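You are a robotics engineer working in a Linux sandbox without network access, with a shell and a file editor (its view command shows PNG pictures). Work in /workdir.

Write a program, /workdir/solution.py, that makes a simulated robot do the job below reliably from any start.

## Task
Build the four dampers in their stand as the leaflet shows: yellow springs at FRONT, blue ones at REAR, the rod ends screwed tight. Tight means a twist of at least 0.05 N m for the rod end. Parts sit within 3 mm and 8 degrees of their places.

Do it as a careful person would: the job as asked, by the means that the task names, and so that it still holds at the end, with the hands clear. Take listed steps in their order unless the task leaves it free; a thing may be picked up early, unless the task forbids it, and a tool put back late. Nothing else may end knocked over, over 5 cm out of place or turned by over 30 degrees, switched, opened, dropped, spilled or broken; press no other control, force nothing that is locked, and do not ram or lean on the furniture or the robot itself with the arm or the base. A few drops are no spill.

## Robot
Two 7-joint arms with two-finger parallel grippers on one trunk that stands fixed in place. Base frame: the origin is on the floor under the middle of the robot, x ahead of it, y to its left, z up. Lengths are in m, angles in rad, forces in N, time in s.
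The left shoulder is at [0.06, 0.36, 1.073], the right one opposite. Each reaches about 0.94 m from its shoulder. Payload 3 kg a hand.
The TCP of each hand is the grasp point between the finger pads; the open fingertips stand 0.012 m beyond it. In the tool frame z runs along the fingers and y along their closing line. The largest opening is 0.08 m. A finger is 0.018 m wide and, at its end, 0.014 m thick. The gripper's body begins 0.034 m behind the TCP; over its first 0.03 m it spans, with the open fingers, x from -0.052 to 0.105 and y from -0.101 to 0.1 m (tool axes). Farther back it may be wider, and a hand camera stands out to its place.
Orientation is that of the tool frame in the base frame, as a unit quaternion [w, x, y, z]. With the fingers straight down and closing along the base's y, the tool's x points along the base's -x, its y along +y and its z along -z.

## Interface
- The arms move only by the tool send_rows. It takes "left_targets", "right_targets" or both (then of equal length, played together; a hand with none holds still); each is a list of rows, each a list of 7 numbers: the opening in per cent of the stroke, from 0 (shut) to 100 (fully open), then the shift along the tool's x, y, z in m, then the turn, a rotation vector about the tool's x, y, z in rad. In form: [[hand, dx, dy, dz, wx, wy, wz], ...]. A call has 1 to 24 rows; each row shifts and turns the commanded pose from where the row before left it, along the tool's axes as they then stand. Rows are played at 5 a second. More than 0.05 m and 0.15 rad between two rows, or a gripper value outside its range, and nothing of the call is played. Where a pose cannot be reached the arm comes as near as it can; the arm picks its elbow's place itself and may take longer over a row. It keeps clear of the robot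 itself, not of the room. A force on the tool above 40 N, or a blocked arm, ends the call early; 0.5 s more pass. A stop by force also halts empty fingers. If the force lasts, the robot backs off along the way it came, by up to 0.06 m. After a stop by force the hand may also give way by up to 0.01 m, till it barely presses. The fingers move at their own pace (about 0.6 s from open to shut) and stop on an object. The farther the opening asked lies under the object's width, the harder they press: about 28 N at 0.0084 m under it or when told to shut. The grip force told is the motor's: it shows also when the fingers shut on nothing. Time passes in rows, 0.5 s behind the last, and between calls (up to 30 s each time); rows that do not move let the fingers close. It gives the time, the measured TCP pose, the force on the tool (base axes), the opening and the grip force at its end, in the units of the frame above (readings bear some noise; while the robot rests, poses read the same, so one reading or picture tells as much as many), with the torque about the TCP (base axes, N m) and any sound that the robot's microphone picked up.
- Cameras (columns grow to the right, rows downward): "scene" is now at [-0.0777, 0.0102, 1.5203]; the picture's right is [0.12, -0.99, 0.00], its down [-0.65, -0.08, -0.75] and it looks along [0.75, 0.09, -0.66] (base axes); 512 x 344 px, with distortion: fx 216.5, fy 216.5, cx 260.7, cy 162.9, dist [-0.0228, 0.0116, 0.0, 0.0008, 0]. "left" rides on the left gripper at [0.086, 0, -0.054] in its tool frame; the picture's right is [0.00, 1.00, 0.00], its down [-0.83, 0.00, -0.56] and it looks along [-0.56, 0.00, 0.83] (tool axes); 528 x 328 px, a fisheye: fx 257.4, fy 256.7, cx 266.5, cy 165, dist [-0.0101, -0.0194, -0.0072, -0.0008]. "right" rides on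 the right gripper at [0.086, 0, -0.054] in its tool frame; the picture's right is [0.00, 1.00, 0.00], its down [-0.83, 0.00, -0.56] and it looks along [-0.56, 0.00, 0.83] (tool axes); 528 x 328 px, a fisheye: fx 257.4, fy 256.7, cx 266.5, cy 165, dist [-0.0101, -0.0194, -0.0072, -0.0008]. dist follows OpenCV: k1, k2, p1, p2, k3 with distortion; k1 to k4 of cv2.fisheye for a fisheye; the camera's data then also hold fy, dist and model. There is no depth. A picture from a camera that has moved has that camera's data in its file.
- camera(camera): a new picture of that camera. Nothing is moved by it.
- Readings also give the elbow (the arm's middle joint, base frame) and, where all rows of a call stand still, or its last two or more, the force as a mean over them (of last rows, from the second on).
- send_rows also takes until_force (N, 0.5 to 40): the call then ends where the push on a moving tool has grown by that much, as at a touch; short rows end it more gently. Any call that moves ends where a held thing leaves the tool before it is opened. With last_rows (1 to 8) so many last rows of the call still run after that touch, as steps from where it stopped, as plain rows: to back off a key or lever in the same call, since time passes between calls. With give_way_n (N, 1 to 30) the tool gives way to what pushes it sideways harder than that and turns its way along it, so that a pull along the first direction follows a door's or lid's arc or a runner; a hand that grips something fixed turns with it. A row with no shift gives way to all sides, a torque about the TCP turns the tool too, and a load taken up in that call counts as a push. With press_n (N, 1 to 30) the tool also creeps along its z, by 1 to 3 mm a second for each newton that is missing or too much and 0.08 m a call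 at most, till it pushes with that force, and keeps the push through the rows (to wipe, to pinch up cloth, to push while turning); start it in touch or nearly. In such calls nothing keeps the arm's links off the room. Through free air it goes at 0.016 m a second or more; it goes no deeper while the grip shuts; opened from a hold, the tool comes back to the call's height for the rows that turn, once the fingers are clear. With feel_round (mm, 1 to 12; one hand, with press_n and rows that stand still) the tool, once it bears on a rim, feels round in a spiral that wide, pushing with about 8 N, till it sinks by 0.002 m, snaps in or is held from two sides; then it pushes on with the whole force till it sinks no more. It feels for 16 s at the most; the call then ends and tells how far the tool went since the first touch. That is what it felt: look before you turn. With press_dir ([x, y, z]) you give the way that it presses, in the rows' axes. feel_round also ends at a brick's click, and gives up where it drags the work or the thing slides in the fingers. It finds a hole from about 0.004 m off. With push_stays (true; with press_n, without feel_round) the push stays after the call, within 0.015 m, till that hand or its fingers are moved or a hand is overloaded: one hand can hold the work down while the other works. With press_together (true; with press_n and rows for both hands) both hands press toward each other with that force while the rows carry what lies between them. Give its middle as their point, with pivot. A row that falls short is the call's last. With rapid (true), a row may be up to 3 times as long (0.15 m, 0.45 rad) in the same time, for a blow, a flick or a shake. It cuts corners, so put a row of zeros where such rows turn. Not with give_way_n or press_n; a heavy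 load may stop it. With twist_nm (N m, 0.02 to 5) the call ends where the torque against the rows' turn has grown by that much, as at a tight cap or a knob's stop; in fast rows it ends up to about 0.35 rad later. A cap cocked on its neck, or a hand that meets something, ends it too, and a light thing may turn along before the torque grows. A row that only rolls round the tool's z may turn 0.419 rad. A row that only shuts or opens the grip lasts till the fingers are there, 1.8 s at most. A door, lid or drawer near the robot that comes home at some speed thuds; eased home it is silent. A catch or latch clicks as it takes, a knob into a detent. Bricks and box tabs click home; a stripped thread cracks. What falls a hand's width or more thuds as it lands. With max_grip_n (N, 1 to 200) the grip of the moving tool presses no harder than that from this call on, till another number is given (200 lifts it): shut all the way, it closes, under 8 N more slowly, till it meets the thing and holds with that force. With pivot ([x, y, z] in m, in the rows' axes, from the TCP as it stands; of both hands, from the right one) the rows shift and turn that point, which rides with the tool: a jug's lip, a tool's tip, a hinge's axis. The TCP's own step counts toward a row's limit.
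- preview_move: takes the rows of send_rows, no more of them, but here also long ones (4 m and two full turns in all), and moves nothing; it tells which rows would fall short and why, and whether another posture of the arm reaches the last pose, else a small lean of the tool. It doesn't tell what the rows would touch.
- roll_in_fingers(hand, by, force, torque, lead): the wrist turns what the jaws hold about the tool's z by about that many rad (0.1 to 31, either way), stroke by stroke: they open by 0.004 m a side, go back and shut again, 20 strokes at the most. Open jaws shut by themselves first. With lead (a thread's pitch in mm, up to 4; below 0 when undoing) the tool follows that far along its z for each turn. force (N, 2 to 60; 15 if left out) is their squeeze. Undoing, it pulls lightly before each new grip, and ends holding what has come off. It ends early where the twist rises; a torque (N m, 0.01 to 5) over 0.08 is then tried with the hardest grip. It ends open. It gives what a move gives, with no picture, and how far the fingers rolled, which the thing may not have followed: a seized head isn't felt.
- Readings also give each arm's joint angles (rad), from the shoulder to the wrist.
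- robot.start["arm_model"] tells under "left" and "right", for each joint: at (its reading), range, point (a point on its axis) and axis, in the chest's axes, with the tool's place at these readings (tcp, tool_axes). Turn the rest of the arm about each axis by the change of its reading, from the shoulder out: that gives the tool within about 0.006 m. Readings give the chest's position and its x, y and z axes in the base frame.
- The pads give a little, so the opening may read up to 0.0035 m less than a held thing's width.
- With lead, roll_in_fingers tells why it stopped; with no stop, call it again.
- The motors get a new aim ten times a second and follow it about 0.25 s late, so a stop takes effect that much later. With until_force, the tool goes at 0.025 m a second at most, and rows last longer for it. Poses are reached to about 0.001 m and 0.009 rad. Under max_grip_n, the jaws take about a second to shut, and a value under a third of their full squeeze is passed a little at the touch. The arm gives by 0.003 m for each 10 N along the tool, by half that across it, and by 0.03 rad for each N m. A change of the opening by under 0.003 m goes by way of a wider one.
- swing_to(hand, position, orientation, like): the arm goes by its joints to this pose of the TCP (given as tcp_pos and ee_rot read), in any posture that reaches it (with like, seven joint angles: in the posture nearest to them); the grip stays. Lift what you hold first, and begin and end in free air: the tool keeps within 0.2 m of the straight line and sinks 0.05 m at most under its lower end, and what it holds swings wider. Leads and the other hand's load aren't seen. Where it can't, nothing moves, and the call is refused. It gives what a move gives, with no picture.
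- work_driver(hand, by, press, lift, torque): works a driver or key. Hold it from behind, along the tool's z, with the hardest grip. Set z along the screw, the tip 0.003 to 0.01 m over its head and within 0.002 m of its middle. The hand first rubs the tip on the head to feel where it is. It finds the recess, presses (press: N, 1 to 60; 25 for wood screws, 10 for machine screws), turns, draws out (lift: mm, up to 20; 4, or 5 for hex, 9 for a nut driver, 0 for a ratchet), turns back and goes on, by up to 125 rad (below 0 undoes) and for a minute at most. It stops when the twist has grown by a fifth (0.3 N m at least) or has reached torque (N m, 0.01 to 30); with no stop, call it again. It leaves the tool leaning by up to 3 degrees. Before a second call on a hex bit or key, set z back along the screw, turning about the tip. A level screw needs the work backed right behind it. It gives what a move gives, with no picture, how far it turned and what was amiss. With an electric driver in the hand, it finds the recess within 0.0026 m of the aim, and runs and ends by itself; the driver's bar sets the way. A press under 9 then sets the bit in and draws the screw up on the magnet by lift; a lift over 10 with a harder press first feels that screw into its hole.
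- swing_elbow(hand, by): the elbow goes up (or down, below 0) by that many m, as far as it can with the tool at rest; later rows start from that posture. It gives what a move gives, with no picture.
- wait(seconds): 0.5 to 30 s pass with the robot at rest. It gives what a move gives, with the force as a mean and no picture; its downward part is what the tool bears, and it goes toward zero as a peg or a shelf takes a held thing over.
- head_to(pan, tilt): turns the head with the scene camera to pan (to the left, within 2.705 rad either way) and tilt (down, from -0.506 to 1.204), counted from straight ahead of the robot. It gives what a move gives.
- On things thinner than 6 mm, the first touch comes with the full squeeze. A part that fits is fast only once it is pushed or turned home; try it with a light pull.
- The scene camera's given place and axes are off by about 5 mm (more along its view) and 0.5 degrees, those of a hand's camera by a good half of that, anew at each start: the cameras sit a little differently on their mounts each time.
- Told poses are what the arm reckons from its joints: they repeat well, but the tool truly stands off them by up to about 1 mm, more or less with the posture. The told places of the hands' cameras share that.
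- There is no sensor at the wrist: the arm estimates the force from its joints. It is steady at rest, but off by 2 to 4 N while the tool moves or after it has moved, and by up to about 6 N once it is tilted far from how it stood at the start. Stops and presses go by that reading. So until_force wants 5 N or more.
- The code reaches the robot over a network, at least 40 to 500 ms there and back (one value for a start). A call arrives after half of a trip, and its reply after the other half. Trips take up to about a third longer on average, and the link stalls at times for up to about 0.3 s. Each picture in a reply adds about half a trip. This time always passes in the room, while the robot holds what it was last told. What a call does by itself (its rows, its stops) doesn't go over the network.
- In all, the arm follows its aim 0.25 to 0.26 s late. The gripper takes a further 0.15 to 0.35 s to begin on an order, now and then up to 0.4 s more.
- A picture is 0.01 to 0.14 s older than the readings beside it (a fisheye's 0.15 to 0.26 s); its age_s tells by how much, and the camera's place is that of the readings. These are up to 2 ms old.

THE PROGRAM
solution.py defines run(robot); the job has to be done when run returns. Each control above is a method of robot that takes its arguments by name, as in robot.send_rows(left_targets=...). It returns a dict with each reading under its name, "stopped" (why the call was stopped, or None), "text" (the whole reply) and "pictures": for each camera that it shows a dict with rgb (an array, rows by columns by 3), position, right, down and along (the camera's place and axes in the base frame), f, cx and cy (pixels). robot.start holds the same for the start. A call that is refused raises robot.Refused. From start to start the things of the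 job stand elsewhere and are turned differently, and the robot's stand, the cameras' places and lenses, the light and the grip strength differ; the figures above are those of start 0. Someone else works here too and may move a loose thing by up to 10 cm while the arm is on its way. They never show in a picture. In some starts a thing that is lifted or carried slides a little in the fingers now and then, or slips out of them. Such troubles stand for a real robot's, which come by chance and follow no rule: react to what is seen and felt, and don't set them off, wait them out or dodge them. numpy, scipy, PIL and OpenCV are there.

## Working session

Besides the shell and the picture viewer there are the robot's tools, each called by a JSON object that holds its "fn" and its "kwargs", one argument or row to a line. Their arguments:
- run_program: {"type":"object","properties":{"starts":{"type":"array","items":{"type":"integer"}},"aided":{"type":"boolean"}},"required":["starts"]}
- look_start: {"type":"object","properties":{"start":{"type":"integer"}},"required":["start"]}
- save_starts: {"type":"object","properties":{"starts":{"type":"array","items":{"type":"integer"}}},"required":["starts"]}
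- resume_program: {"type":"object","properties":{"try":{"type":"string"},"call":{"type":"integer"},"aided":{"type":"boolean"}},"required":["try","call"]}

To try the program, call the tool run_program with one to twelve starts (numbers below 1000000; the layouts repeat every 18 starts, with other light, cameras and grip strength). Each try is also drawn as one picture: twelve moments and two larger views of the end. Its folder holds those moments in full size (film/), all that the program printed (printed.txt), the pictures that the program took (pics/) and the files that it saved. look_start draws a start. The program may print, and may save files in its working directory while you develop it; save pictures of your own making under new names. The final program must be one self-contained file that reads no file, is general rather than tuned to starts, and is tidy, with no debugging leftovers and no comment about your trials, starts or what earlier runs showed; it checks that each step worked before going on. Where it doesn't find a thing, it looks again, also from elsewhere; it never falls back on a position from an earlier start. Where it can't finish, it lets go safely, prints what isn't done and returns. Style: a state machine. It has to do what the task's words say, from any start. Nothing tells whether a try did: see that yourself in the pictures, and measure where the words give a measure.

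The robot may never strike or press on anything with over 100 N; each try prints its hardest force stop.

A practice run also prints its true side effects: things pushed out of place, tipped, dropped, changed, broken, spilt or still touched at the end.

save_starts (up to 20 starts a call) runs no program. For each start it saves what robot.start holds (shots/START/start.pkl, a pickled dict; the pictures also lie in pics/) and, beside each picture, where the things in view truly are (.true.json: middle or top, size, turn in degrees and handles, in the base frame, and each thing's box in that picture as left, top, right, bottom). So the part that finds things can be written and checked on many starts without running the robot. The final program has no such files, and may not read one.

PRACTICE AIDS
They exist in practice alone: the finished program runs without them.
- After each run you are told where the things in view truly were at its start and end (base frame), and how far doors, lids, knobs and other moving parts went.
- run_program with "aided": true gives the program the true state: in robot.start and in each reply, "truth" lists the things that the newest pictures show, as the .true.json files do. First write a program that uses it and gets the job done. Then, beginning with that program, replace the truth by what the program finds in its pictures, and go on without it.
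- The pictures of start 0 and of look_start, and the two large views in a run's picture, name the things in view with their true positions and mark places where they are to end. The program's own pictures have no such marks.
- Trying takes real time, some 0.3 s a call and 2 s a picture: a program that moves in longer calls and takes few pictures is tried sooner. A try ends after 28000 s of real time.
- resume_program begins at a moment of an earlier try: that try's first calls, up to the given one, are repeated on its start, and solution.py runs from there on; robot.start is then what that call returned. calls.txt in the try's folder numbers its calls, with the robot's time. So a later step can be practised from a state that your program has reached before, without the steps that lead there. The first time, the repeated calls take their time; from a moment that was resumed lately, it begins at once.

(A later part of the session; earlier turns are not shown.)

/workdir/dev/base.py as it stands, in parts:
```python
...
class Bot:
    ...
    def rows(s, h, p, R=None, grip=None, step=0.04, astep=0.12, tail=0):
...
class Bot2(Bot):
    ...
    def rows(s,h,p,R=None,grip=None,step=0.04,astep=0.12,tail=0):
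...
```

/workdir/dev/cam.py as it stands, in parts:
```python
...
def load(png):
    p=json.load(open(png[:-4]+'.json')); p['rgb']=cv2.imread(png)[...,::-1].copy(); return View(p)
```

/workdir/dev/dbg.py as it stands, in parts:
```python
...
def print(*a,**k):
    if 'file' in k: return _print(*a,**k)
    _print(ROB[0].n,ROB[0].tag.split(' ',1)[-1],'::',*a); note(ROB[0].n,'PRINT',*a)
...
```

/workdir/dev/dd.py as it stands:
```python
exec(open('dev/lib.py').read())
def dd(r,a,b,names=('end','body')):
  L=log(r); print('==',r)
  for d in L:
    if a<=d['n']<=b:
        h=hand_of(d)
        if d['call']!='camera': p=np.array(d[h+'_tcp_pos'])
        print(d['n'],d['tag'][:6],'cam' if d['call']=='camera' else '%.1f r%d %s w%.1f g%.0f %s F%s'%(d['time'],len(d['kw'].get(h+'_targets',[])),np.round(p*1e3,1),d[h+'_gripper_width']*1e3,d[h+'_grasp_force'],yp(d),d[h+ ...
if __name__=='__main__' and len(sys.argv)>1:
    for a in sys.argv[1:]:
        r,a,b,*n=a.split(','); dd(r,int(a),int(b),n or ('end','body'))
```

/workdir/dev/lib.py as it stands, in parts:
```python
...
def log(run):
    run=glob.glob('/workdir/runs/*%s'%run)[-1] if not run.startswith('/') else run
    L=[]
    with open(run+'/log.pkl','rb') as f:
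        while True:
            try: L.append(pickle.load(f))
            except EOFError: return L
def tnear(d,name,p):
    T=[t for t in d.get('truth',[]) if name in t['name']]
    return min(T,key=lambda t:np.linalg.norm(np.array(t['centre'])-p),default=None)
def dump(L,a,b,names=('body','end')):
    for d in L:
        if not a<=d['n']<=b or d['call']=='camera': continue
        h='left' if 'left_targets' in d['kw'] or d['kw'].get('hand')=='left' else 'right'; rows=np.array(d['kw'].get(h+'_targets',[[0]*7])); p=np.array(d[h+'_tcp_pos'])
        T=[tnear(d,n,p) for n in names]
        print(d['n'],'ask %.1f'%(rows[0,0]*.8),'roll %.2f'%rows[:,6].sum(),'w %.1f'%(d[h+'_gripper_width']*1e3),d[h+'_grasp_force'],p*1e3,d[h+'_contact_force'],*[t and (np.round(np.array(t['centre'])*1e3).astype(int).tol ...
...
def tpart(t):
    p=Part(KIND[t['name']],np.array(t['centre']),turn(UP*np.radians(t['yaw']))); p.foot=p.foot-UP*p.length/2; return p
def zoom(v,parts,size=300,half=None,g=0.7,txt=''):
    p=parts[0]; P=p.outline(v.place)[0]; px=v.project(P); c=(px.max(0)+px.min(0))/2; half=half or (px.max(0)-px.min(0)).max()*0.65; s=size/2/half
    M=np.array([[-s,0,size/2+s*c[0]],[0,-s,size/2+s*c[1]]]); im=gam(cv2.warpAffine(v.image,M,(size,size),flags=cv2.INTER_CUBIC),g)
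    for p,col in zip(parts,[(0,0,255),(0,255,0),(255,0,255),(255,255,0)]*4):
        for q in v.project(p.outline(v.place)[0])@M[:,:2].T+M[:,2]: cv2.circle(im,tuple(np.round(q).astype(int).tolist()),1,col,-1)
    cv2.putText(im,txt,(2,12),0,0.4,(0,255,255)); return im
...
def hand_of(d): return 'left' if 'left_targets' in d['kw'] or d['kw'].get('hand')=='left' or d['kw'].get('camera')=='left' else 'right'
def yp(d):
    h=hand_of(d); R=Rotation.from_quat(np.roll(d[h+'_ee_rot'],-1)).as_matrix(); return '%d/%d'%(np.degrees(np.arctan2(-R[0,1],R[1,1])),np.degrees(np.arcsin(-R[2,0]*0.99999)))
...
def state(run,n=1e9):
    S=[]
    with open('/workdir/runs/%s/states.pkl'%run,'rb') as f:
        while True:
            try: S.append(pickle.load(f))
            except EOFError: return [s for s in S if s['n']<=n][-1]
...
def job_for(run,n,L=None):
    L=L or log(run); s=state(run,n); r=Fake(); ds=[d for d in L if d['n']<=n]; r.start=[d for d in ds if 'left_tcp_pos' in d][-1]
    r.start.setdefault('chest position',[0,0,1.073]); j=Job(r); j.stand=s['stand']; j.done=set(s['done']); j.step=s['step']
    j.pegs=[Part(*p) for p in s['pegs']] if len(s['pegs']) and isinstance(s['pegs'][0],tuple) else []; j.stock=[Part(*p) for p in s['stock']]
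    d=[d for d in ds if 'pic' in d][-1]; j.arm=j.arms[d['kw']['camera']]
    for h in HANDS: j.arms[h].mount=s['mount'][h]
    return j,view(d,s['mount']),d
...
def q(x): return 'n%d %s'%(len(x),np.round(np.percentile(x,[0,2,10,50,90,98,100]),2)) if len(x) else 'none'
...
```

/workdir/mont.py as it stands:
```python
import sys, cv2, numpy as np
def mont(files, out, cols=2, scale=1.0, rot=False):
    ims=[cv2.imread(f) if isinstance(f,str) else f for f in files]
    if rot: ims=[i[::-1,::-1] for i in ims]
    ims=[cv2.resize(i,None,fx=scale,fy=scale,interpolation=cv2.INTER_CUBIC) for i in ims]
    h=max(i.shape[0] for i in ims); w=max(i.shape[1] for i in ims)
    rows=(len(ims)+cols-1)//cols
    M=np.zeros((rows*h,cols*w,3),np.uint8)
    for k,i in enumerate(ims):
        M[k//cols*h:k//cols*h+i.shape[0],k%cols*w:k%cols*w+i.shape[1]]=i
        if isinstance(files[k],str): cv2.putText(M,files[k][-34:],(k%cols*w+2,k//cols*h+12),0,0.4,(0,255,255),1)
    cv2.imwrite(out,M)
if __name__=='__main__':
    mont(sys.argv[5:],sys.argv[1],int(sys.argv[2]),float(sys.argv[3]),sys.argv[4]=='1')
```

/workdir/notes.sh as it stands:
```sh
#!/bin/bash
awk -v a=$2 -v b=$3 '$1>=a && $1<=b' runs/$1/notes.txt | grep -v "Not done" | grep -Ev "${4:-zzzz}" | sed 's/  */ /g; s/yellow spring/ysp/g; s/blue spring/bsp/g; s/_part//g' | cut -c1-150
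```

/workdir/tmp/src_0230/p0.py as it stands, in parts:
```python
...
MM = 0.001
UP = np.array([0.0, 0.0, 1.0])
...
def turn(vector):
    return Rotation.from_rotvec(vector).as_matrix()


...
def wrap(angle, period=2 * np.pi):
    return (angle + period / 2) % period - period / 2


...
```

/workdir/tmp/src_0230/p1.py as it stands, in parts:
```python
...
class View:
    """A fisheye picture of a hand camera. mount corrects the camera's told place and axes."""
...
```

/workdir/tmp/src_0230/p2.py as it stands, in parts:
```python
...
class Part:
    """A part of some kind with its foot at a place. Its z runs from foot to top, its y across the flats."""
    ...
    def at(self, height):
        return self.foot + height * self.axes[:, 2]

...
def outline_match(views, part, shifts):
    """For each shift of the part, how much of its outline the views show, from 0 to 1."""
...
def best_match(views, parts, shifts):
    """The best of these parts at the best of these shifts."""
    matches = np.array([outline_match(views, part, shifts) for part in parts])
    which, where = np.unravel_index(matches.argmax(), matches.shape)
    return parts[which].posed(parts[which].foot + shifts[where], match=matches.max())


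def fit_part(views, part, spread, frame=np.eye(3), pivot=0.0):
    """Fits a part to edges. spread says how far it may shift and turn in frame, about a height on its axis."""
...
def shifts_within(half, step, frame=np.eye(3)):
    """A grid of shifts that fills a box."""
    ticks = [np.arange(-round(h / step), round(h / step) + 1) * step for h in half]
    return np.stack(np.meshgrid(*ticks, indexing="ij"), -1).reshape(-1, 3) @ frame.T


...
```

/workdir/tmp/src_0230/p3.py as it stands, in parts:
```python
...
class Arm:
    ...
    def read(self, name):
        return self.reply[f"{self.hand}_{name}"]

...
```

```bash
cd /workdir && python3 dev/dd.py 055_start50,338,349,cup,body 055_start56,330,339,cup,body 055_start61,413,423,cup,body | cut -c1-170; grep -h "cup . high" runs/055_*/notes.txt | awk '{printf "%s:%s ",$4,$6}'
```

```text
== 055_start50
338 carry_ 586.1 r6 [ 735.3 -324.2  796.2] w23.9 g21 -1/0 F[2.6, -1.2, -0.5] [ 734 -325  790] y-112 t1 [765 -50 797] y-90 t0 
339 carry_ 588.6 r9 [ 751.3 -173.   795.5] w23.9 g22 0/0 F[2.9, -1.1, -0.3] [ 750 -173  789] y-110 t1 [765 -50 797] y-90 t0 
340 carry_ 592.0 r13 [ 751.2 -172.8  929.5] w23.9 g22 0/0 F[2.1, -1.1, 0.4] [ 750 -173  923] y-110 t1 [765 -50 797] y-90 t0 
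341 carry_ 593.7 r5 [765.4 -48.7 929.6] w23.9 g22 0/0 F[1.5, -1.8, -0.1] [764 -49 924] y-110 t1 [765 -50 797] y-90 t0 
342 carry_ 595.2 r4 [765.3 -48.7 889.6] w23.9 g22 0/0 F[2.0, -1.5, 0.1] [764 -49 883] y-110 t1 [765 -50 797] y-90 t0 
343 insert cam [764 -49 884] y-110 t1 [765 -50 797] y-90 t0 
344 insert 597.2 r4 [765.1 -49.3 864.6] w23.9 g21 0/0 F[1.9, -1.6, -0.4] [764 -50 858] y-110 t1 [765 -50 797] y-90 t0 
345 insert 599.6 r8 [766.  -49.3 841.7] w23.9 g22 0/0 F[2.6, -2.9, 5.5] [765 -50 835] y-110 t1 [765 -50 798] y-90 t0 
346 insert 600.9 r3 [766.1 -49.3 841.9] w23.9 g22 0/0 F[2.9, -2.3, 1.7] [765 -50 836] y-110 t1 [766 -50 798] y-90 t0 
347 insert 603.7 r8 [766.2 -49.3 841.9] w33.9 g0 0/0 F[3.0, -2.4, 1.2] [782 -43 833] y-49 t12 [774 -46 799] y-89 t12 
348 check_ 606.0 r8 [766.2 -49.5 895.3] w33.9 g0 0/0 F[1.4, -1.9, -0.5] [781 -43 833] y-49 t12 [774 -46 799] y-89 t12 
349 check_ cam [781 -43 833] y-49 t12 [774 -46 799] y-89 t12 
== 055_start56
330 carry_ 521.2 r13 [722.4 -75.7 929.6] w23.4 g41 -1/0 F[-1.2, 0.9, 1.1] [722 -75 921] y-72 t0 [765 -49 797] y-90 t0 
331 carry_ 522.4 r3 [767.  -50.1 930.2] w23.4 g41 0/0 F[0.9, 1.1, -0.1] [766 -50 921] y-70 t0 [765 -49 797] y-90 t0 
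332 carry_ 523.8 r4 [766.6 -50.2 890. ] w23.4 g41 0/0 F[0.2, 1.1, 0.6] [766 -50 881] y-70 t0 [765 -49 797] y-90 t0 
333 insert cam [766 -50 882] y-70 t0 [765 -49 797] y-90 t0 
334 insert 525.4 r4 [766.9 -50.2 865.6] w23.4 g41 0/0 F[-0.7, 1.7, 1.4] [766 -49 857] y-70 t0 [765 -49 797] y-90 t0 
335 insert 527.5 r8 [767.7 -49.7 842.9] w23.4 g41 0/0 F[-2.3, 0.7, 5.3] [767 -49 834] y-70 t0 [766 -49 798] y-90 t2 
336 insert 528.8 r3 [767.8 -49.7 843. ] w23.4 g41 0/0 F[-2.0, 1.1, 1.3] [767 -49 834] y-70 t0 [766 -49 798] y-90 t1 
337 insert 531.3 r8 [767.8 -49.7 843. ] w33.6 g0 0/0 F[-1.8, 1.6, 0.7] [749 -49 833] y-116 t12 [756 -49 799] y-90 t12 
338 check_ 533.5 r8 [767.7 -49.6 894.6] w33.6 g0 0/0 F[0.0, 1.8, 0.6] [749 -49 833] y-116 t12 [756 -49 799] y-90 t12 
339 check_ cam [749 -49 833] y-116 t12 [756 -49 799] y-90 t12 
== 055_start61
413 carry_ 679.3 r13 [ 726.9 -145.8  930.6] w23.8 g22 2/0 F[-1.2, -2.6, -0.9] [ 727 -146  924] y-67 t1 [765 -49 797] y-91 t0 
414 carry_ 680.7 r4 [763.3 -49.3 930.2] w23.8 g22 0/0 F[0.1, -2.1, -1.0] [764 -49 923] y-70 t1 [765 -49 797] y-91 t0 
415 carry_ 682.1 r4 [764.1 -49.1 890.2] w23.8 g22 0/0 F[-0.6, -0.4, 1.0] [765 -50 884] y-70 t1 [765 -49 797] y-91 t0 
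416 insert cam [765 -50 884] y-70 t1 [765 -49 797] y-91 t0 
417 insert 683.8 r4 [765.6 -50.4 862.4] w23.8 g22 0/0 F[-0.7, -2.7, 1.3] [766 -51 856] y-70 t1 [765 -49 797] y-91 t0 
418 insert 684.8 r2 [765.4 -49.4 862.4] w23.8 g22 0/0 F[-0.4, -3.2, 1.3] [766 -50 856] y-70 t1 [765 -49 797] y-91 t0 
419 insert 687.0 r8 [765.6 -48.7 841.8] w23.8 g22 0/0 F[-0.8, -0.9, 8.4] [766 -49 835] y-70 t1 [765 -49 798] y-90 t1 
420 insert 688.4 r4 [765.8 -48.5 842.1] w23.8 g22 0/0 F[-0.8, -1.3, 1.1] [767 -49 836] y-70 t1 [765 -49 798] y-90 t1 
421 insert 691.0 r8 [765.8 -48.5 842.1] w33.9 g0 0/0 F[-0.7, -1.6, 0.2] [747 -40 833] y-99 t14 [755 -44 799] y-91 t14 
422 check_ 693.2 r8 [765.8 -48.8 894.5] w33.9 g0 0/0 F[-0.5, -1.2, 0.1] [747 -40 833] y-99 t14 [755 -44 799] y-91 t14 
423 check_ cam [747 -40 833] y-99 t14 [755 -44 799] y-91 t14 
0:0.7 1:1.1 2:-0.2 3:2.1 3:0.4 0:0.4 1:1.2 2:0.9 3:-0.4 0:0.6 1:3.0 2:-0.6 3:-1.9 0:-0.1 1:-0.6 2:1.2 3:-0.2 0:0.1 1:2.0 2:1.5 3:1.0 0:-2.1 0:-0.2 0:-1.9 0:-0.7 0:0.2 0:-0.7 0:-0.6 0:-1.9 0:-0.0 0:-0.8 0:1.4 1:-0.1 2:-0.5 3:-0.1 0:1.4 1:0.6 2:1.8 3:2.3 3:0.6 0:-0.3 1:1.5 2:1.2 3:2.1 0:0.1 1:1.5 2:0.4 3:-1.6 0:1.6 1:1.0 2:1.8 3:1.1 0:4.0 1:-0.8 2:-0.3 3:-1.0 0:2.1 1:1.0 2:0.8 3:4.0 3:1.2 
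```

```bash
cd /workdir && cat > tmp/rel.py <<'E'
exec(open('dev/lib.py').read())
R=[]
for f in sorted(glob.glob('runs/0[345]*/log.pkl')):
    r=f.split('/')[1]
    try: L=[{k:v for k,v in d.items() if k not in('pic','text')} for d in log(r)]
    except Exception as e: continue
    if L and L[-1].get('truth') and any('cup' in d.get('tag','') or 'rod' in d.get('tag','') or 'tight' in d.get('tag','') for d in L): R.append((r,L))
pickle.dump(R,open('tmp/light.pkl','wb')); print(len(R))
E
python3 tmp/rel.py; cat > tmp/rel2.py <<'E'
exec(open('dev/lib.py').read())
R=pickle.load(open('tmp/light.pkl','rb')); rows=[]
for r,L in R:
    L=[d for d in L if d['call']!='camera']
    for o,p,d in zip(L,L[1:],L[2:]):
        h=hand_of(d)
        if d['tag'].startswith('insert_part cup') and p[h+'_grasp_force']>5 and d[h+'_gripper_width']>0.03:
            P=np.array(p[h+'_tcp_pos']); c0,c1,b0,b1,s0,s1=[tnear(x,n,P) for n in('cup','body','damper spring') for x in (p,d)]
            if np.linalg.norm(c0['centre']-P)>0.03: continue
            rows.append((r,d['n'],d['tag'][-1],round(c0['centre'][2]*1e3),round(c1['centre'][2]*1e3),round(b0['centre'][2]*1e3),b0['tilt'],b1['tilt'],int(wrap(c1['yaw']-c0['yaw'],360)),o[h+'_contact_force'][2],p[h+'_contact_force'][2],s0['tilt'],round(s0['centre'][2]*1e3),yp(p),int(p[h+'_grasp_force'])))
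print(len(rows))
from collections import defaultdict
G=defaultdict(list)
for x in rows: G[x[3],x[5]].append(x)
for k,v in sorted(G.items()): print(k,len(v),'flick',sum(x[7]>4 for x in v),'spin',sorted(abs(x[8]) for x in v)[-12:],'zafter',Counter(x[4] for x in v).most_common())
for x in rows:
    if x[7]>4: print(x)
E
python3 tmp/rel2.py
```

```text
36
120
(832, 797) 10 flick 0 spin [0, 0, 0, 0, 0, 0, 0, 0, 0, 1] zafter [(832, 10)]
(833, 797) 26 flick 0 spin [0, 0, 0, 0, 0, 0, 0, 1, 1, 1, 1, 1] zafter [(832, 26)]
(833, 798) 55 flick 0 spin [0, 0, 0, 1, 1, 1, 1, 1, 1, 1, 1, 1] zafter [(832, 55)]
(834, 797) 2 flick 0 spin [0, 0] zafter [(832, 2)]
(834, 798) 7 flick 1 spin [0, 0, 0, 0, 1, 1, 46] zafter [(832, 6), (833, 1)]
(835, 798) 6 flick 0 spin [0, 1, 1, 1, 2, 8] zafter [(832, 5), (834, 1)]
(836, 798) 13 flick 2 spin [0, 0, 1, 1, 1, 2, 2, 2, 3, 29, 42, 61] zafter [(832, 11), (833, 2)]
(837, 798) 1 flick 0 spin [3] zafter [(832, 1)]
('055_start50', 347, '3', 836, 833, 798, 0, 12, 61, 5.5, 1.7, 0, 804, '0/0', 22)
('055_start56', 337, '3', 834, 833, 798, 1, 12, -46, 5.3, 1.3, 2, 804, '0/0', 40)
('055_start61', 421, '3', 836, 833, 798, 1, 14, -29, 8.4, 1.1, 1, 804, '0/0', 21)
```

```bash
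cd /workdir && cat > tmp/fl.py <<'E'
exec(open('dev/lib.py').read())
R=pickle.load(open('tmp/light.pkl','rb'))
for r,L in R:
    L=[d for d in L if d['call']!='camera']
    for o,p,d in zip(L,L[1:],L[2:]):
      if not any(w in d['tag'] for w in('rod','tight','insp')): continue
      for k in range(4):
        c=np.array([.765,.0347+(1.5-k)*.056,.797]); b0,b1=tnear(p,'body',c),tnear(d,'body',c)
        if b0 and b1 and np.linalg.norm(b0['centre']-c)<0.009 and b0['tilt']<5 and (b1['tilt']>8 or np.linalg.norm(b1['centre']-c)>0.02):
            print(r,d['tag'],'socket',k)
            for x in (o,p,d):
                h=hand_of(x); rows=np.array(x['kw'].get(h+'_targets',[[0]*7]))
                print('  ',x['n'],'ask%.1f r%.2f'%(rows[0,0]*.8,rows[:,6].sum()),np.round(np.array(x[h+'_tcp_pos'])*1e3,1),'w%.1f g%.0f'%(x[h+'_gripper_width']*1e3,x[h+'_grasp_force']),yp(x),*['%s z%d y%d t%d'%(n[-3:],round(t['centre'][2]*1e3),t['yaw'],t['tilt']) for n,z in(('end',.055),('cup',.035),('damper spring',0),('body',0)) for t in [tnear(x,n,c+UP*z)]],'S' if x['stopped'] else '')
E
python3 tmp/fl.py | cut -c1-170
```

```text
034_start3 insert_part rod end 3 socket 3
   363 ask4.0 r0.00 [764.5 -49.6 897.7] w8.9 g13 0/0 end z889 y-180 t0 cup z832 y-109 t0 ing z804 y-100 t0 ody z797 y-90 t0 
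   365 ask4.0 r0.00 [764.4 -49.8 873.5] w8.9 g11 0/0 end z864 y-180 t0 cup z832 y-109 t0 ing z804 y-100 t0 ody z797 y-90 t0 
   366 ask4.0 r0.00 [764.5 -49.9 864.4] w8.9 g12 0/0 end z856 y-178 t25 cup z833 y-110 t11 ing z805 y-99 t11 ody z799 y-90 t11 
037_start1 insert_part rod end 3 socket 3
   396 ask0.0 r0.00 [764.3 -48.8 858.7] w8.7 g35 0/0 end z856 y0 t0 cup z833 y-70 t0 ing z804 y-130 t0 ody z798 y-90 t0 
   397 ask0.0 r0.00 [764.1 -48.8 863.1] w8.7 g36 0/0 end z860 y0 t0 cup z837 y-70 t1 ing z808 y-130 t1 ody z802 y-90 t1 
   399 ask0.0 r0.00 [763.9 -48.7 881.7] w8.7 g35 0/0 end z879 y0 t0 cup z856 y-70 t0 ing z827 y-130 t0 ody z821 y-90 t0 
037_start1 run_down tightening 3 socket 3
   563 ask11.5 r0.00 [764.  -49.9 874.4] w11.8 g0 -154/0 end z854 y-143 t0 cup z832 y-37 t0 ing z804 y-87 t0 ody z797 y-90 t0 
   564 ask11.5 r0.00 [764.  -49.4 869.9] w11.8 g0 -154/0 end z854 y-143 t0 cup z832 y-37 t0 ing z804 y-87 t0 ody z797 y-90 t0 
   565 ask11.5 r0.70 [763.6 -49.9 870. ] w11.8 g0 165/0 end z854 y-158 t11 cup z833 y-53 t11 ing z805 y-107 t11 ody z799 y-89 t11 
046_start12 tighten tightening 3 socket 3
   745 ask11.5 r-0.35 [765.2 -48.3 869.6] w11.2 g0 173/0 end z852 y154 t0 cup z833 y-110 t1 ing z804 y-90 t1 ody z798 y-91 t1 
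   746 ask14.7 r0.00 [765.  -48.6 869.3] w14.4 g0 173/0 end z852 y154 t0 cup z832 y-110 t0 ing z804 y-90 t0 ody z797 y-91 t0 
   747 ask8.7 r0.00 [765.  -48.6 869.4] w8.3 g0 173/0 end z852 y179 t11 cup z833 y-108 t11 ing z805 y-88 t11 ody z799 y-90 t11 
046_start13 insert_part rod end 2 socket 2
   409 ask0.0 r0.00 [765.1   5.7 861.1] w8.7 g29 9/5 end z856 y9 t0 cup z833 y-38 t1 ing z804 y-122 t1 ody z798 y-90 t1 
   410 ask0.0 r0.00 [764.6   5.5 865.5] w8.7 g29 9/5 end z860 y9 t0 cup z837 y-38 t1 ing z809 y-122 t1 ody z802 y-90 t1 
   412 ask0.0 r0.00 [764.8   5.3 884. ] w8.7 g29 9/5 end z879 y9 t0 cup z855 y-38 t0 ing z827 y-122 t0 ody z820 y-90 t0 
046_start14 insert_part rod end 2 socket 2
   1255 ask0.0 r0.00 [765.    8.9 859.4] w8.6 g40 10/5 end z856 y-170 t0 cup z833 y-119 t1 ing z804 y-62 t1 ody z798 y-90 t1 
   1256 ask0.0 r0.00 [765.7   8.9 863.8] w8.6 g39 10/5 end z860 y-170 t0 cup z837 y-119 t0 ing z808 y-62 t0 ody z802 y-90 t0 
   1258 ask0.0 r0.00 [764.2   8.1 882.5] w8.6 g40 10/5 end z879 y-170 t0 cup z856 y-119 t0 ing z827 y-62 t0 ody z821 y-90 t0 
046_start14 insert_part rod end 2 socket 2
   1262 ask0.0 r0.00 [765.5   8.7 859.3] w8.6 g40 9/5 end z856 y-170 t0 cup z833 y-120 t0 ing z804 y-62 t0 ody z798 y-91 t0 
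   1263 ask0.0 r0.00 [765.1   8.3 864. ] w8.6 g40 9/5 end z861 y-170 t0 cup z837 y-120 t0 ing z809 y-62 t0 ody z802 y-91 t0 
   1265 ask0.0 r0.00 [765.2   8.1 882.5] w8.6 g40 9/5 end z879 y-170 t0 cup z856 y-120 t0 ing z827 y-62 t0 ody z821 y-91 t0 
046_start15 insert_part rod end 3 socket 3
   810 ask0.0 r0.00 [765.3 -48.7 858.6] w9.0 g26 0/0 end z856 y0 t0 cup z833 y-50 t0 ing z804 y-100 t0 ody z798 y-91 t0 
   811 ask0.0 r0.00 [765.  -48.8 863.5] w9.0 g25 0/0 end z861 y0 t0 cup z838 y-50 t0 ing z809 y-100 t0 ody z803 y-91 t0 
   813 ask0.0 r0.00 [765.  -48.6 882.2] w9.0 g26 0/0 end z879 y0 t0 cup z856 y-50 t0 ing z828 y-100 t0 ody z821 y-91 t0 
046_start15 insert_part rod end 3 socket 3
   1233 ask0.0 r0.00 [763.9 -48.  858.5] w9.0 g26 0/0 end z856 y-7 t1 cup z833 y-73 t1 ing z804 y35 t179 ody z798 y-90 t1 
   1234 ask0.0 r0.00 [763.9 -47.9 863.3] w9.0 g26 0/0 end z861 y-7 t1 cup z837 y-73 t1 ing z809 y35 t179 ody z802 y-90 t1 
   1236 ask0.0 r0.00 [763.8 -48.1 882.4] w9.0 g26 0/0 end z880 y-7 t1 cup z856 y-73 t1 ing z828 y35 t179 ody z821 y-90 t1 
046_start15 insert_part rod end 3 socket 3
   1241 ask0.0 r0.00 [763.5 -47.9 858.4] w9.0 g26 0/0 end z856 y-7 t1 cup z833 y-73 t1 ing z804 y35 t179 ody z798 y-90 t1 
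   1242 ask0.0 r0.00 [763.1 -48.  862.9] w9.0 g26 0/0 end z860 y-7 t1 cup z837 y-73 t1 ing z808 y35 t179 ody z802 y-90 t1 
   1244 ask0.0 r0.00 [763.4 -48.1 882.7] w9.0 g26 0/0 end z880 y-7 t1 cup z857 y-73 t1 ing z828 y35 t179 ody z822 y-90 t1 
052_start12 recover tightening 3 socket 3
   614 ask11.8 r0.00 [764.3 -46.6 878.5] w11.5 g0 -153/0 end z854 y-148 t0 cup z833 y-105 t0 ing z804 y-96 t0 ody z798 y-95 t0 
   615 ask20.0 r0.00 [764.2 -46.6 879. ] w20.5 g0 -153/0 end z854 y-148 t2 cup z833 y-105 t2 ing z804 y-95 t2 ody z798 y-94 t2 
   616 ask20.0 r0.00 [763.4 -47.3 929.8] w20.5 g0 -153/0 end z852 y-144 t20 cup z832 y-77 t20 ing z805 y-71 t20 ody z799 y-91 t20 
052_start12 tighten tightening 2 socket 2
   946 ask8.7 r0.08 [764.    7.1 868.9] w10.2 g7 -57/0 end z852 y144 t1 cup z833 y-128 t1 ing z804 y-89 t1 ody z798 y-98 t1 
   947 ask8.7 r-0.10 [764.1   7.2 868.9] w9.6 g6 -51/0 end z852 y145 t1 cup z833 y-127 t1 ing z804 y-88 t1 ody z798 y-97 t1 
   948 ask8.7 r-0.10 [764.    7.1 869. ] w22.7 g0 -45/0 end z850 y138 t18 cup z832 y-120 t18 ing z805 y-82 t18 ody z799 y-93 t18 S
052_start12 straighten inspection 2 socket 2
   1380 ask19.0 r0.00 [764.5   7.7 837.8] w23.7 g27 39/5 end z852 y138 t2 cup z833 y-120 t2 ing z804 y-81 t2 ody z798 y-92 t3 
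   1381 ask19.0 r0.00 [764.4   7.7 837.9] w23.7 g27 39/5 end z852 y138 t3 cup z833 y-120 t2 ing z804 y-81 t3 ody z798 y-92 t3 
   1382 ask34.0 r0.00 [764.3   7.7 837.9] w33.9 g0 39/5 end z847 y139 t26 cup z830 y-120 t26 ing z804 y-76 t26 ody z799 y-89 t26 
052_start15 insert_part rod end 1 socket 1
   434 ask0.0 r0.00 [764.1  63.5 860.7] w8.6 g26 29/11 end z856 y29 t1 cup z833 y-21 t1 ing z804 y-50 t1 ody z798 y-90 t1 
   435 ask0.0 r0.00 [764.   63.4 860.8] w8.6 g26 29/11 end z856 y29 t1 cup z833 y-21 t1 ing z804 y-50 t1 ody z798 y-90 t1 
   436 ask22.0 r0.00 [764.   63.4 860.8] w21.6 g0 29/11 end z856 y-161 t0 cup z832 y-41 t0 ing z804 y-90 t0 ody z797 y-90 t0 
052_start48 run_down tightening 2 socket 2
   670 ask11.2 r0.00 [763.7   7.  876.6] w11.0 g0 13/0 end z856 y-170 t0 cup z832 y-124 t0 ing z804 y-82 t0 ody z797 y-90 t0 
   671 ask11.2 r0.00 [763.7   7.3 871.9] w11.0 g0 13/0 end z856 y-170 t0 cup z832 y-124 t0 ing z804 y-82 t0 ody z797 y-90 t0 
   672 ask11.2 r0.70 [763.5   6.9 871.5] w11.0 g0 -26/0 end z856 y148 t15 cup z833 y-117 t15 ing z806 y-79 t15 ody z800 y-91 t15 
054_start15 tighten tightening 0 socket 0
   1399 ask8.7 r-0.10 [764.8 118.7 868.5] w10.4 g6 -43/0 end z852 y159 t0 cup z832 y-38 t0 ing z804 y-62 t0 ody z798 y-96 t0 
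   1400 ask8.7 r-0.10 [765.1 119.1 868.4] w9.7 g4 -37/0 end z852 y159 t0 cup z832 y-37 t0 ing z804 y-62 t0 ody z798 y-96 t0 
   1401 ask8.7 r-0.10 [764.8 118.7 868.5] w17.3 g0 -31/0 end z852 y153 t11 cup z833 y-32 t11 ing z805 y-59 t11 ody z799 y-90 t11 S
055_start53 insert_part rod end 1 socket 1
   652 ask0.0 r0.00 [765.   62.5 860.1] w8.8 g29 30/11 end z856 y-147 t1 cup z833 y-51 t1 ing z804 y-51 t1 ody z798 y-90 t1 
   653 ask0.0 r0.00 [765.   62.5 860.2] w8.8 g29 30/11 end z856 y-147 t1 cup z833 y-51 t1 ing z804 y-51 t1 ody z798 y-90 t1 
   654 ask22.0 r0.00 [765.   62.5 860.1] w21.8 g0 30/11 end z856 y-146 t16 cup z833 y-86 t16 ing z806 y-90 t16 ody z800 y-90 t16 
055_start53 tighten tightening 2 socket 2
   1127 ask8.7 r-0.10 [765.2   8.4 868.7] w8.2 g0 -34/0 end z852 y151 t1 cup z833 y-130 t1 ing z804 y-78 t1 ody z798 y-95 t1 
   1128 ask8.7 r-0.20 [765.2   8.5 868.7] w8.2 g0 -23/0 end z852 y152 t1 cup z833 y-129 t1 ing z804 y-78 t1 ody z798 y-95 t1 
   1129 ask8.7 r0.00 [765.2   8.7 882.8] w8.0 g0 -23/0 end z851 y157 t19 cup z833 y-123 t19 ing z806 y-73 t19 ody z799 y-87 t19 
055_start58 tighten tightening 1 socket 1
   1050 ask9.3 r-0.10 [764.2  62.3 868.7] w10.6 g4 -41/0 end z852 y-19 t0 cup z832 y-31 t0 ing z804 y-137 t0 ody z798 y-96 t0 
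   1051 ask9.3 r-0.10 [764.3  62.5 868.8] w9.9 g3 -35/0 end z852 y-19 t0 cup z832 y-30 t0 ing z804 y-137 t0 ody z798 y-96 t0 
   1052 ask9.3 r-0.10 [764.3  62.6 868.9] w24.4 g0 -29/0 end z852 y-51 t0 cup z832 y-29 t0 ing z797 y-121 t45 ody z792 y-88 t45 S
```

```bash
cd /workdir && cat > tmp/rel3.py <<'E'
exec(open('dev/lib.py').read())
R=pickle.load(open('tmp/light.pkl','rb'))
from collections import defaultdict
G=defaultdict(list)
for r,L in R:
    if r<'046': continue
    L=[d for d in L if d['call']!='camera']; pk=None
    for o,p,d in zip(L,L[1:],L[2:]):
        h=hand_of(d)
        if d['tag'].startswith('pick_part cup') and d[h+'_grasp_force']>5: P=np.array(d[h+'_tcp_pos']); pk=(P[2]-tnear(d,'cup',P)['centre'][2])*1e3
        if d['tag'].startswith('insert_part cup') and p[h+'_grasp_force']>5 and d[h+'_gripper_width']>0.03:
            P=np.array(o[h+'_tcp_pos']); c0=tnear(o,'cup',P)
            G[round(c0['centre'][2]*1e3)].append('%.1f/%s/%.0f'%(P[2]*1e3-800,yp(p).split('/')[1],pk or 0))
for k,v in sorted(G.items()): print(k,*sorted(v))
E
python3 tmp/rel3.py
```

```text
832 38.6/0/6 39.0/0/7 39.0/5/7 39.1/0/6 39.3/5/7 39.4/5/7 39.7/5/8 39.8/5/7 39.9/0/7 40.0/5/8 40.3/5/7 40.5/5/7 40.6/5/8 41.2/11/9 41.6/22/9 41.8/22/10 41.8/23/10 42.2/22/10 42.3/22/9 42.3/23/9
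833 37.9/6/6 38.6/5/5 38.8/0/6 38.9/0/7 39.0/0/6 39.2/0/6 39.3/0/7 39.5/0/6 39.5/9/6 39.7/5/7 39.9/0/6 39.9/0/8 39.9/11/7 40.0/5/8 40.1/0/8 40.1/11/7 40.1/11/8 40.1/5/8 40.2/0/8 40.3/5/7 40.3/5/7 40.3/5/8 40.4/5/7 40.4/5/7 40.4/5/8 40.5/11/8 40.5/5/7 40.6/5/8 40.7/11/8 40.7/5/8 40.8/11/8 40.8/11/8 40.8/11/9 40.8/11/9 40.8/11/9 40.9/11/9 40.9/5/9 41.0/11/8 41.0/5/9 41.1/11/8 41.1/11/8 41.2/11/8 41.2/11/8 41.2/11/9 41.2/11/9 41.4/22/9 41.4/22/9 41.5/11/8 41.5/11/9 41.8/22/9 41.9/22/9 42.1/16/10 42.1/22/8 42.4/11/9 42.5/22/10 42.6/22/10 42.6/23/10 42.7/26/9 42.9/23/10 43.0/22/11 43.0/23/10 43.1/23/10 43.3/22/10 43.7/23/10 46.2/22/10 46.3/23/11
834 41.8/11/8 42.1/11/9 42.9/0/9
835 41.7/0/7 41.8/0/7 42.1/0/7 42.1/0/7 42.2/5/7 42.3/0/7 42.3/0/8 42.4/0/7 42.5/0/7 42.6/5/8 42.7/11/7 44.7/22/9
836 42.0/0/6 42.2/0/6 43.3/5/8 44.4/23/8 44.5/23/8
837 42.1/0/5
```

```bash
cd /workdir && ./notes.sh 055_start53 350 660 "find_in_fingers" | cut -c1-120 | head -60; ./notes.sh 055_start58 1240 1464 "find_in_fingers|run_down|measure_eye" | cut -c1-140
```

```text
350 pick rod end 0 pick fit rod end m 0.86 [ 759.1 -224.9 752.1] yaw -95 lean 0 err [ 1 -1 0] y-95 t0
354 pick rod end 0 GRASP carry right [ 759.1 -224.9 752.1] cost 3.0 open 22 85/22 30/22 [765.4 119.2 843.1] w 8.8
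361 insert rod end 0 held [ 6.9 -0.5 16.9] lean 0.3 err [ 0 -1 0] y-151 t2
361 insert rod end 0 next_seat fit rod end m 0.98 [766.1 119.1 842.9] yaw 90 lean 0 err [ -1 0 -33] y-151 t2
363 insert rod end 0 high 3.2
365 insert rod end 0 held [ 6.9 -0.5 16.9] lean 0.4 err [-1 0 0] y-151 t1
365 insert rod end 0 next_seat fit rod end m 0.96 [766.4 118.6 843. ] yaw 90 lean 0 err [ -1 -1 -24] y-151 t1
367 insert rod end 0 high 3.4
369 insert rod end 0 held [ 6.8 -0.3 16.8] lean 0.6 err [-1 0 1] y-151 t1
369 insert rod end 0 next_seat fit rod end m 0.95 [766.3 118.8 843. ] yaw 90 lean 0 err [ -2 -1 -23] y-151 t1
371 insert rod end 0 high 0.7
377 insert rod end 0 high 0.0
377 insert rod end 0 lifted True
381 check rod end 0 check bes rod end m 0.99 [766.3 119. 842.9] yaw -150 lean 0 err [ 1 0 -1] y-151 t0
385 pick rod end 1 pick fit rod end m 0.88 [ 766. -140.2 752.2] yaw -95 lean 0 err [ 0 -4 0] y-95 t0
389 pick rod end 1 GRASP carry right [ 766. -140.2 752.2] cost 1.7 open 22 85/11 30/11 [765.6 63.2 843.1] w 8.8
396 insert rod end 1 held [ 3. -0.5 15.1] lean 0.2 err [-3 -2 1] y-148 t2
396 insert rod end 1 next_seat fit rod end m 0.94 [766.5 62.9 843.1] yaw 90 lean 0 err [ -3 -2 -34] y-148 t2
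398 insert rod end 1 high 4.7
400 insert rod end 1 held [ 3. -0.5 15. ] lean 0.3 err [-3 -2 1] y-148 t1
400 insert rod end 1 next_seat fit rod end m 0.98 [766.2 63.1 842.9] yaw 90 lean 0 err [ -4 -2 -24] y-148 t1
406 insert rod end 1 high -2.3
410 insert rod end 1 lifted False
412 insert rod end 1 held [ 3. -0.6 15.2] lean 0.2 err [-3 -2 1] y-148 t1
412 insert rod end 1 next_seat fit rod end m 0.98 [766.4 63. 842.8] yaw 90 lean 0 err [ -5 -3 -22] y-148 t1
414 insert rod end 1 high 4.7
416 insert rod end 1 held [ 3. -0.4 15. ] lean 0.5 err [-3 -2 1] y-148 t1
416 insert rod end 1 next_seat fit rod end m 0.98 [766.1 63.3 843.1] yaw 90 lean 0 err [ -3 -2 -23] y-148 t1
418 insert rod end 1 high 4.7
420 insert rod end 1 held [ 3. -0.4 15. ] lean 0.3 err [-4 -2 2] y-148 t1
420 insert rod end 1 next_seat fit rod end m 0.97 [766. 63.2 842.9] yaw 90 lean 0 err [ -4 -4 -23] y-148 t1
422 insert rod end 1 high 4.7
424 insert rod end 1 held [ 3. -0.7 15.3] lean 0.2 err [-4 -2 1] y-148 t1
424 insert rod end 1 next_seat fit rod end m 0.98 [766.3 62.8 842.8] yaw 90 lean 0 err [ -5 -2 -24] y-148 t1
430 insert rod end 1 high -2.6
434 insert rod end 1 lifted False
436 insert rod end 1 held [ 3. -0.6 15.4] lean 0.1 err [-4 -3 2] y-148 t1
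436 insert rod end 1 next_seat fit rod end m 0.98 [765.8 62.8 842.6] yaw 90 lean 0 err [ -6 -4 -22] y-148 t1
439 insert rod end 1 high 4.7
441 insert rod end 1 held [ 3. -0.5 15.2] lean 0.1 err [-3 -3 1] y-148 t1
441 insert rod end 1 next_seat fit rod end m 0.99 [766.3 63.4 842.6] yaw 90 lean 0 err [ -2 -2 -24] y-148 t1
446 insert rod end 1 high -2.3
450 insert rod end 1 lifted False
452 insert rod end 1 held [ 3. -0.6 15.2] lean 0.1 err [-3 -2 2] y-148 t1
452 insert rod end 1 next_seat fit rod end m 0.97 [766.1 63.2 842.8] yaw 90 lean 0 err [ -5 -4 -22] y-148 t1
458 insert rod end 1 high -2.5
462 insert rod end 1 lifted False
463 PRINT insert: the rod end does not go in
470 recover rod end 1 high 1.4
482 examine rod end 1 find_on_damper fit rod end m 0.40 [747.7 77. 837.2] yaw -147 lean 14 err [-20 -40 -7] y-151 t0
482 examine rod end 1 find_on_damper fit cup m 0.98 [765.7 63.1 825.9] yaw 90 lean 1 err [0 0 0] y-50 t0
493 pick rod end 1 pick fit rod end m 0.89 [ 766.1 -140.7 752.1] yaw 85 lean 0 err [ 0 -5 0] y-93 t0
497 pick rod end 1 GRASP carry right [ 766.1 -140.7 752.1] cost 1.7 open 22 85/11 30/11 [765.6 63.2 843.1] w 8.8
504 insert rod end 1 held [ 3.1 -0.6 15.1] lean 0.1 err [-3 -2 2] y-146 t2
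504 insert rod end 1 next_seat fit rod end m 0.98 [765.7 62.8 842.6] yaw 90 lean 0 err [ -4 -2 -34] y-146 t2
506 insert rod end 1 high 4.9
508 insert rod end 1 held [ 2.8 -1.3 14.6] lean 0.4 err [-3 -3 2] y-146 t2
508 insert rod end 1 next_seat fit rod end m 0.97 [766. 63.1 843. ] yaw 90 lean 0 err [ -4 -3 -23] y-146 t2
514 insert rod end 1 high -2.3
518 insert rod end 1 lifted False
1250 inspect inspection 0 sunk 4.1
1256 PRINT inspect: the rod end is not seen on its rod
1263 examine inspection 1 find_on_damper fit rod end m 0.50 [738.8 62.7 839.1] yaw 93 lean 16 err [-30 56 -1] y-51 t0
1266 pick inspection 1 pick fit cup m 0.22 [738.9 59.9 823.1] yaw 90 lean 17 err [-28 53 -3] y-47 t0
1266 PRINT pick: the cup is no longer where it was
1274 examine inspection 1 find_on_damper fit rod end m 0.41 [761.3 103.4 833.6] yaw 95 lean 28 err [ -5 -10 -7] y-39 t0
1277 pick inspection 1 pick fit cup m 0.23 [766.1 90.7 818.4] yaw 89 lean 28 err [ 1 -24 -8] y-36 t0
1277 PRINT pick: the cup is no longer where it was
1285 examine inspection 1 find_on_damper fit rod end m 0.36 [726.3 76.9 828.8] yaw -148 lean 26 err [-44 -40 -12] y-39 t0
1285 examine inspection 1 find_on_damper fit cup m 0.45 [763.1 25. 835.8] yaw 90 lean 28 err [-2 15 9] y-47 t0
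1285 examine inspection 1 find_on_damper fit ysp m 0.02 [755.9 50.3 847.3] yaw 93 lean 28 err [-18 35 66] y-105 t0
1285 examine inspection 1 find_on_damper fit body m 0.26 [769.7 59.6 755.4] yaw 90 lean 26 err [ -3 -40 2] y-95 t0
1303 find_stray body 1 measure_stray fit body m 0.76 [774.6 63.7 763.3] yaw 3 lean 97 err [-1 0 0] y-86 t98
1303 find_stray body 1 GRASP lay_aside left [774.6 63.7 763.3] cost 39.5 open 34 3/17 -40/17 [609.3 -30.7 763.5] w 80.0
1306 pick body 1 pick fit body m 0.67 [776.8 62.9 763.5] yaw 4 lean 97 err [1 0 0] y-86 t98
1310 pick body 1 GRASP lay_aside left [776.8 62.9 763.5] cost 39.5 open 34 4/17 -40/17 [609.3 -30.7 763.5] w 23.2
1318 lay_aside body 1 high -0.7
1347 find_stray body 1 measure_stray fit body m 0.77 [606.6 -27.7 753. ] yaw -40 lean 91 err [-1 1 0] y-130 t91
1347 find_stray body 1 GRASP hold_out left [606.6 -27.7 753. ] cost 1.7 open 34 -40/0 -89/89 [650. 34.5 930. ] w 80.0
1352 pick body 1 pick fit body m 0.77 [606.8 -30.7 753.1] yaw -40 lean 91 err [ 0 -1 0] y-130 t91
1356 pick body 1 GRASP hold_out left [606.8 -30.7 753.1] cost 1.7 open 34 -39/0 -89/89 [650. 34.5 930. ] w 23.0
1361 hold_out body 1 measure_lug fit body m 0.55 [649.5 34.1 932.5] yaw -169 lean 2 err [-1 -3 3] y-168 t1
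1361 hold_out body 1 measure_lug fit body m 0.51 [649.5 32.9 933.5] yaw -167 lean 2 err [-2 -4 4] y-168 t1
1367 take_over body 1 take_over fit body m 0.69 [649.3 36.8 930.1] yaw -167 lean 1 err [-1 0 1] y-168 t1
1372 take_over body 1 GRASP hold_out right [649.3 36.8 930.1] cost 1.3 open 34 -27/11 50/11 [764.2 62.4 749.1] w 23.9
1383 insert body 1 held [17.9 0.3 91. ] lean 0.3 err [0 1 0] y-91 t0
1393 insert body 1 high 0.7
1397 check body 1 check bes body m 0.40 [763.8 64.2 748.1] yaw 90 lean 0 err [-1 1 -1] y-91 t0
1406 find_eye tightening 1 sunk 3.0
1448 inspect inspection 1 sunk 4.5
1454 inspect inspection 2 sunk 4.2
1462 inspect inspection 3 sunk 3.7
1464 PRINT All four dampers are built and tight.
```

```bash
cd /workdir && cat > tmp/a.py <<'E'
exec(open('dev/lib.py').read())
L=log('055_start53'); s=state('055_start53',385); print([(k,np.round(f*1e3,1)) for k,f,a in s['stock']])
j,v,d=job_for('055_start53',385,L)
t=tpart(tnear(d,'end',np.array([.766,-.136,.765])))
f=Part('rod end',np.array([.766,-.1402,.7522]),turn(UP*np.radians(-95)))
ims=[zoom(v,[t],400,half=60),zoom(v,[f],400,half=60)]
ys=np.arange(-7,4)*MM; print(np.round(outline_match([v],t,np.c_[0*ys,ys,0*ys]),2))
j,v2,d=job_for('055_start53',396,L); t=tpart(tnear(d,'end',np.array([.765,.063,.89])))
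ims.append(zoom(v2,[t],400,half=60))
cv2.imwrite('tmp/a.png',np.hstack(ims))
E
python3 tmp/a.py; grep -h "pick_part fit" runs/05[025]*/notes.txt | grep "lean 0 " | sed 's/.*pick_part fit //; s/ m .*err//; s/ y.*//; s/yellow //; s/blue //' | tr -d '[]' | awk '{n=NF; e=sqrt($(n-2)^2+$(n-1)^2); k=$1; c[k" "int(e+0.5)]++} END{for(k in c) print k,c[k]}' | sort | tr '\n' ';'
```

```text
[('rod end', array([ 766.5, -135.8,  752.2])), ('rod end', array([ 763.3, -179.7,  752.1])), ('rod end', array([ 755.8, -267.3,  752. ]))]
[0.82 0.86 0.9  0.87 0.81 0.76 0.71 0.74 0.7  0.64 0.57]
body 0 19;body 1 63;body 2 14;body 3 1;cup 0 17;cup 1 77;cup 2 11;rod 0 19;rod 1 62;rod 2 11;rod 3 1;rod 4 1;rod 5 1;spring 0 16;spring 1 59;spring 2 20;spring 3 2;
```

View /workdir/tmp/a.png

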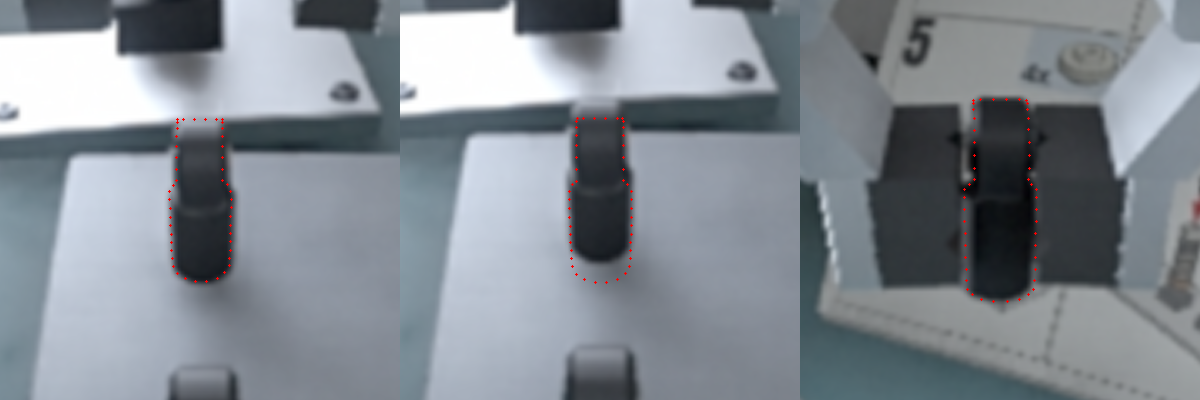

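```bash
cd /workdir && cat > tmp/pk0.py <<'E'
exec(open('dev/lib.py').read())
S=[]
for f in sorted(glob.glob('runs/05[025]*/log.pkl')):
    r=f.split('/')[1]; L=log(r)
    for d in L:
        if 'pic' in d and d['tag'].startswith('pick_part'):
            s=state(r,d['n']); kind=' '.join(d['tag'].split()[1:-1]); h=d['kw']['camera']; P=np.array(L[d['n']-2][h+'_tcp_pos'])
            c=[Part(*p) for p in s['stock'] if p[0]==kind]
            if not c: continue
            p=min(c,key=lambda p:np.linalg.norm(p.foot[:2]-P[:2]))
            if np.linalg.norm(p.foot[:2]-P[:2])>0.004: continue
            t=tnear(d,{'cup':'cup','rod end':'end','body':'body'}.get(kind,'damper spring'),p.at(p.length/2))
            if np.linalg.norm(t['centre'][:2]-p.foot[:2])>0.01: continue
            S.append((r,d['n'],d['pic'],s['mount'][h],d['opening'],(p.kind,p.foot,p.axes),np.array(t['centre'])))
pickle.dump(S,open('tmp/pk.pkl','wb')); print(len(S))
E
python3 tmp/pk0.py; cat > tmp/pk1.py <<'E'
exec(open('dev/lib.py').read())
from collections import defaultdict
G=defaultdict(list)
for r,n,pic,m,o,p,c in pickle.load(open('tmp/pk.pkl','rb')):
    p=Part(*p); V=[View(pic,m,o)]; k=p.kind.split()[-1]; e=lambda f:np.linalg.norm(f.foot[:2]-c[:2])*1e3
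    G[k,'stock'].append(e(p))
    for name,h in (('wide',.006),('2mm',.002),('1.5',.0015)):
        f=best_match(V,[p],shifts_within((h,h,0),.0005)); f=fit_part(V,f,np.array([0.002, 0.002, 0.0002, 0.002, 0.002, 0]),pivot=p.length/2)
        G[k,name].append(e(f))
        if name=='2mm': G[k,'m'].append(f.match/f.spec.match)
for k,v in sorted(G.items()): print(k,q(v))
E
python3 tmp/pk1.py
```

```text
368
('body', '1.5') n91 [0.12 0.21 0.45 1.01 1.74 2.2  2.41]
('body', '2mm') n91 [0.12 0.21 0.45 1.01 1.74 2.21 2.41]
('body', 'm') n91 [1.2  1.33 1.46 1.62 1.75 1.82 1.88]
('body', 'stock') n91 [0.14 0.29 0.64 1.18 2.1  3.04 3.48]
('body', 'wide') n91 [0.12 0.21 0.45 1.01 1.74 2.21 2.41]
('cup', '1.5') n92 [0.15 0.2  0.42 0.94 1.63 2.05 2.15]
('cup', '2mm') n92 [0.15 0.2  0.42 0.94 1.63 2.05 2.15]
('cup', 'm') n92 [0.94 1.04 1.17 1.28 1.3  1.31 1.31]
('cup', 'stock') n92 [0.1  0.12 0.26 0.98 1.85 2.36 2.6 ]
('cup', 'wide') n92 [0.15 0.2  0.42 0.94 1.63 2.05 2.15]
('end', '1.5') n90 [0.11 0.15 0.37 0.95 1.86 2.39 2.53]
('end', '2mm') n90 [0.11 0.15 0.38 0.95 1.86 2.39 2.53]
('end', 'm') n90 [1.17 1.28 1.35 1.51 1.61 1.61 1.61]
('end', 'stock') n90 [0.12 0.16 0.33 0.94 1.79 2.02 2.2 ]
('end', 'wide') n90 [0.11 0.15 0.38 0.97 1.88 2.45 4.2 ]
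('spring', '1.5') n95 [0.04 0.24 0.43 1.01 1.92 2.44 2.67]
('spring', '2mm') n95 [0.04 0.24 0.43 1.01 1.92 2.44 2.67]
('spring', 'm') n95 [1.56 1.61 1.77 1.82 1.82 1.82 1.82]
('spring', 'stock') n95 [0.07 0.2  0.43 1.13 1.83 2.49 2.63]
('spring', 'wide') n95 [0.04 0.24 0.43 1.01 1.92 2.44 2.67]
```

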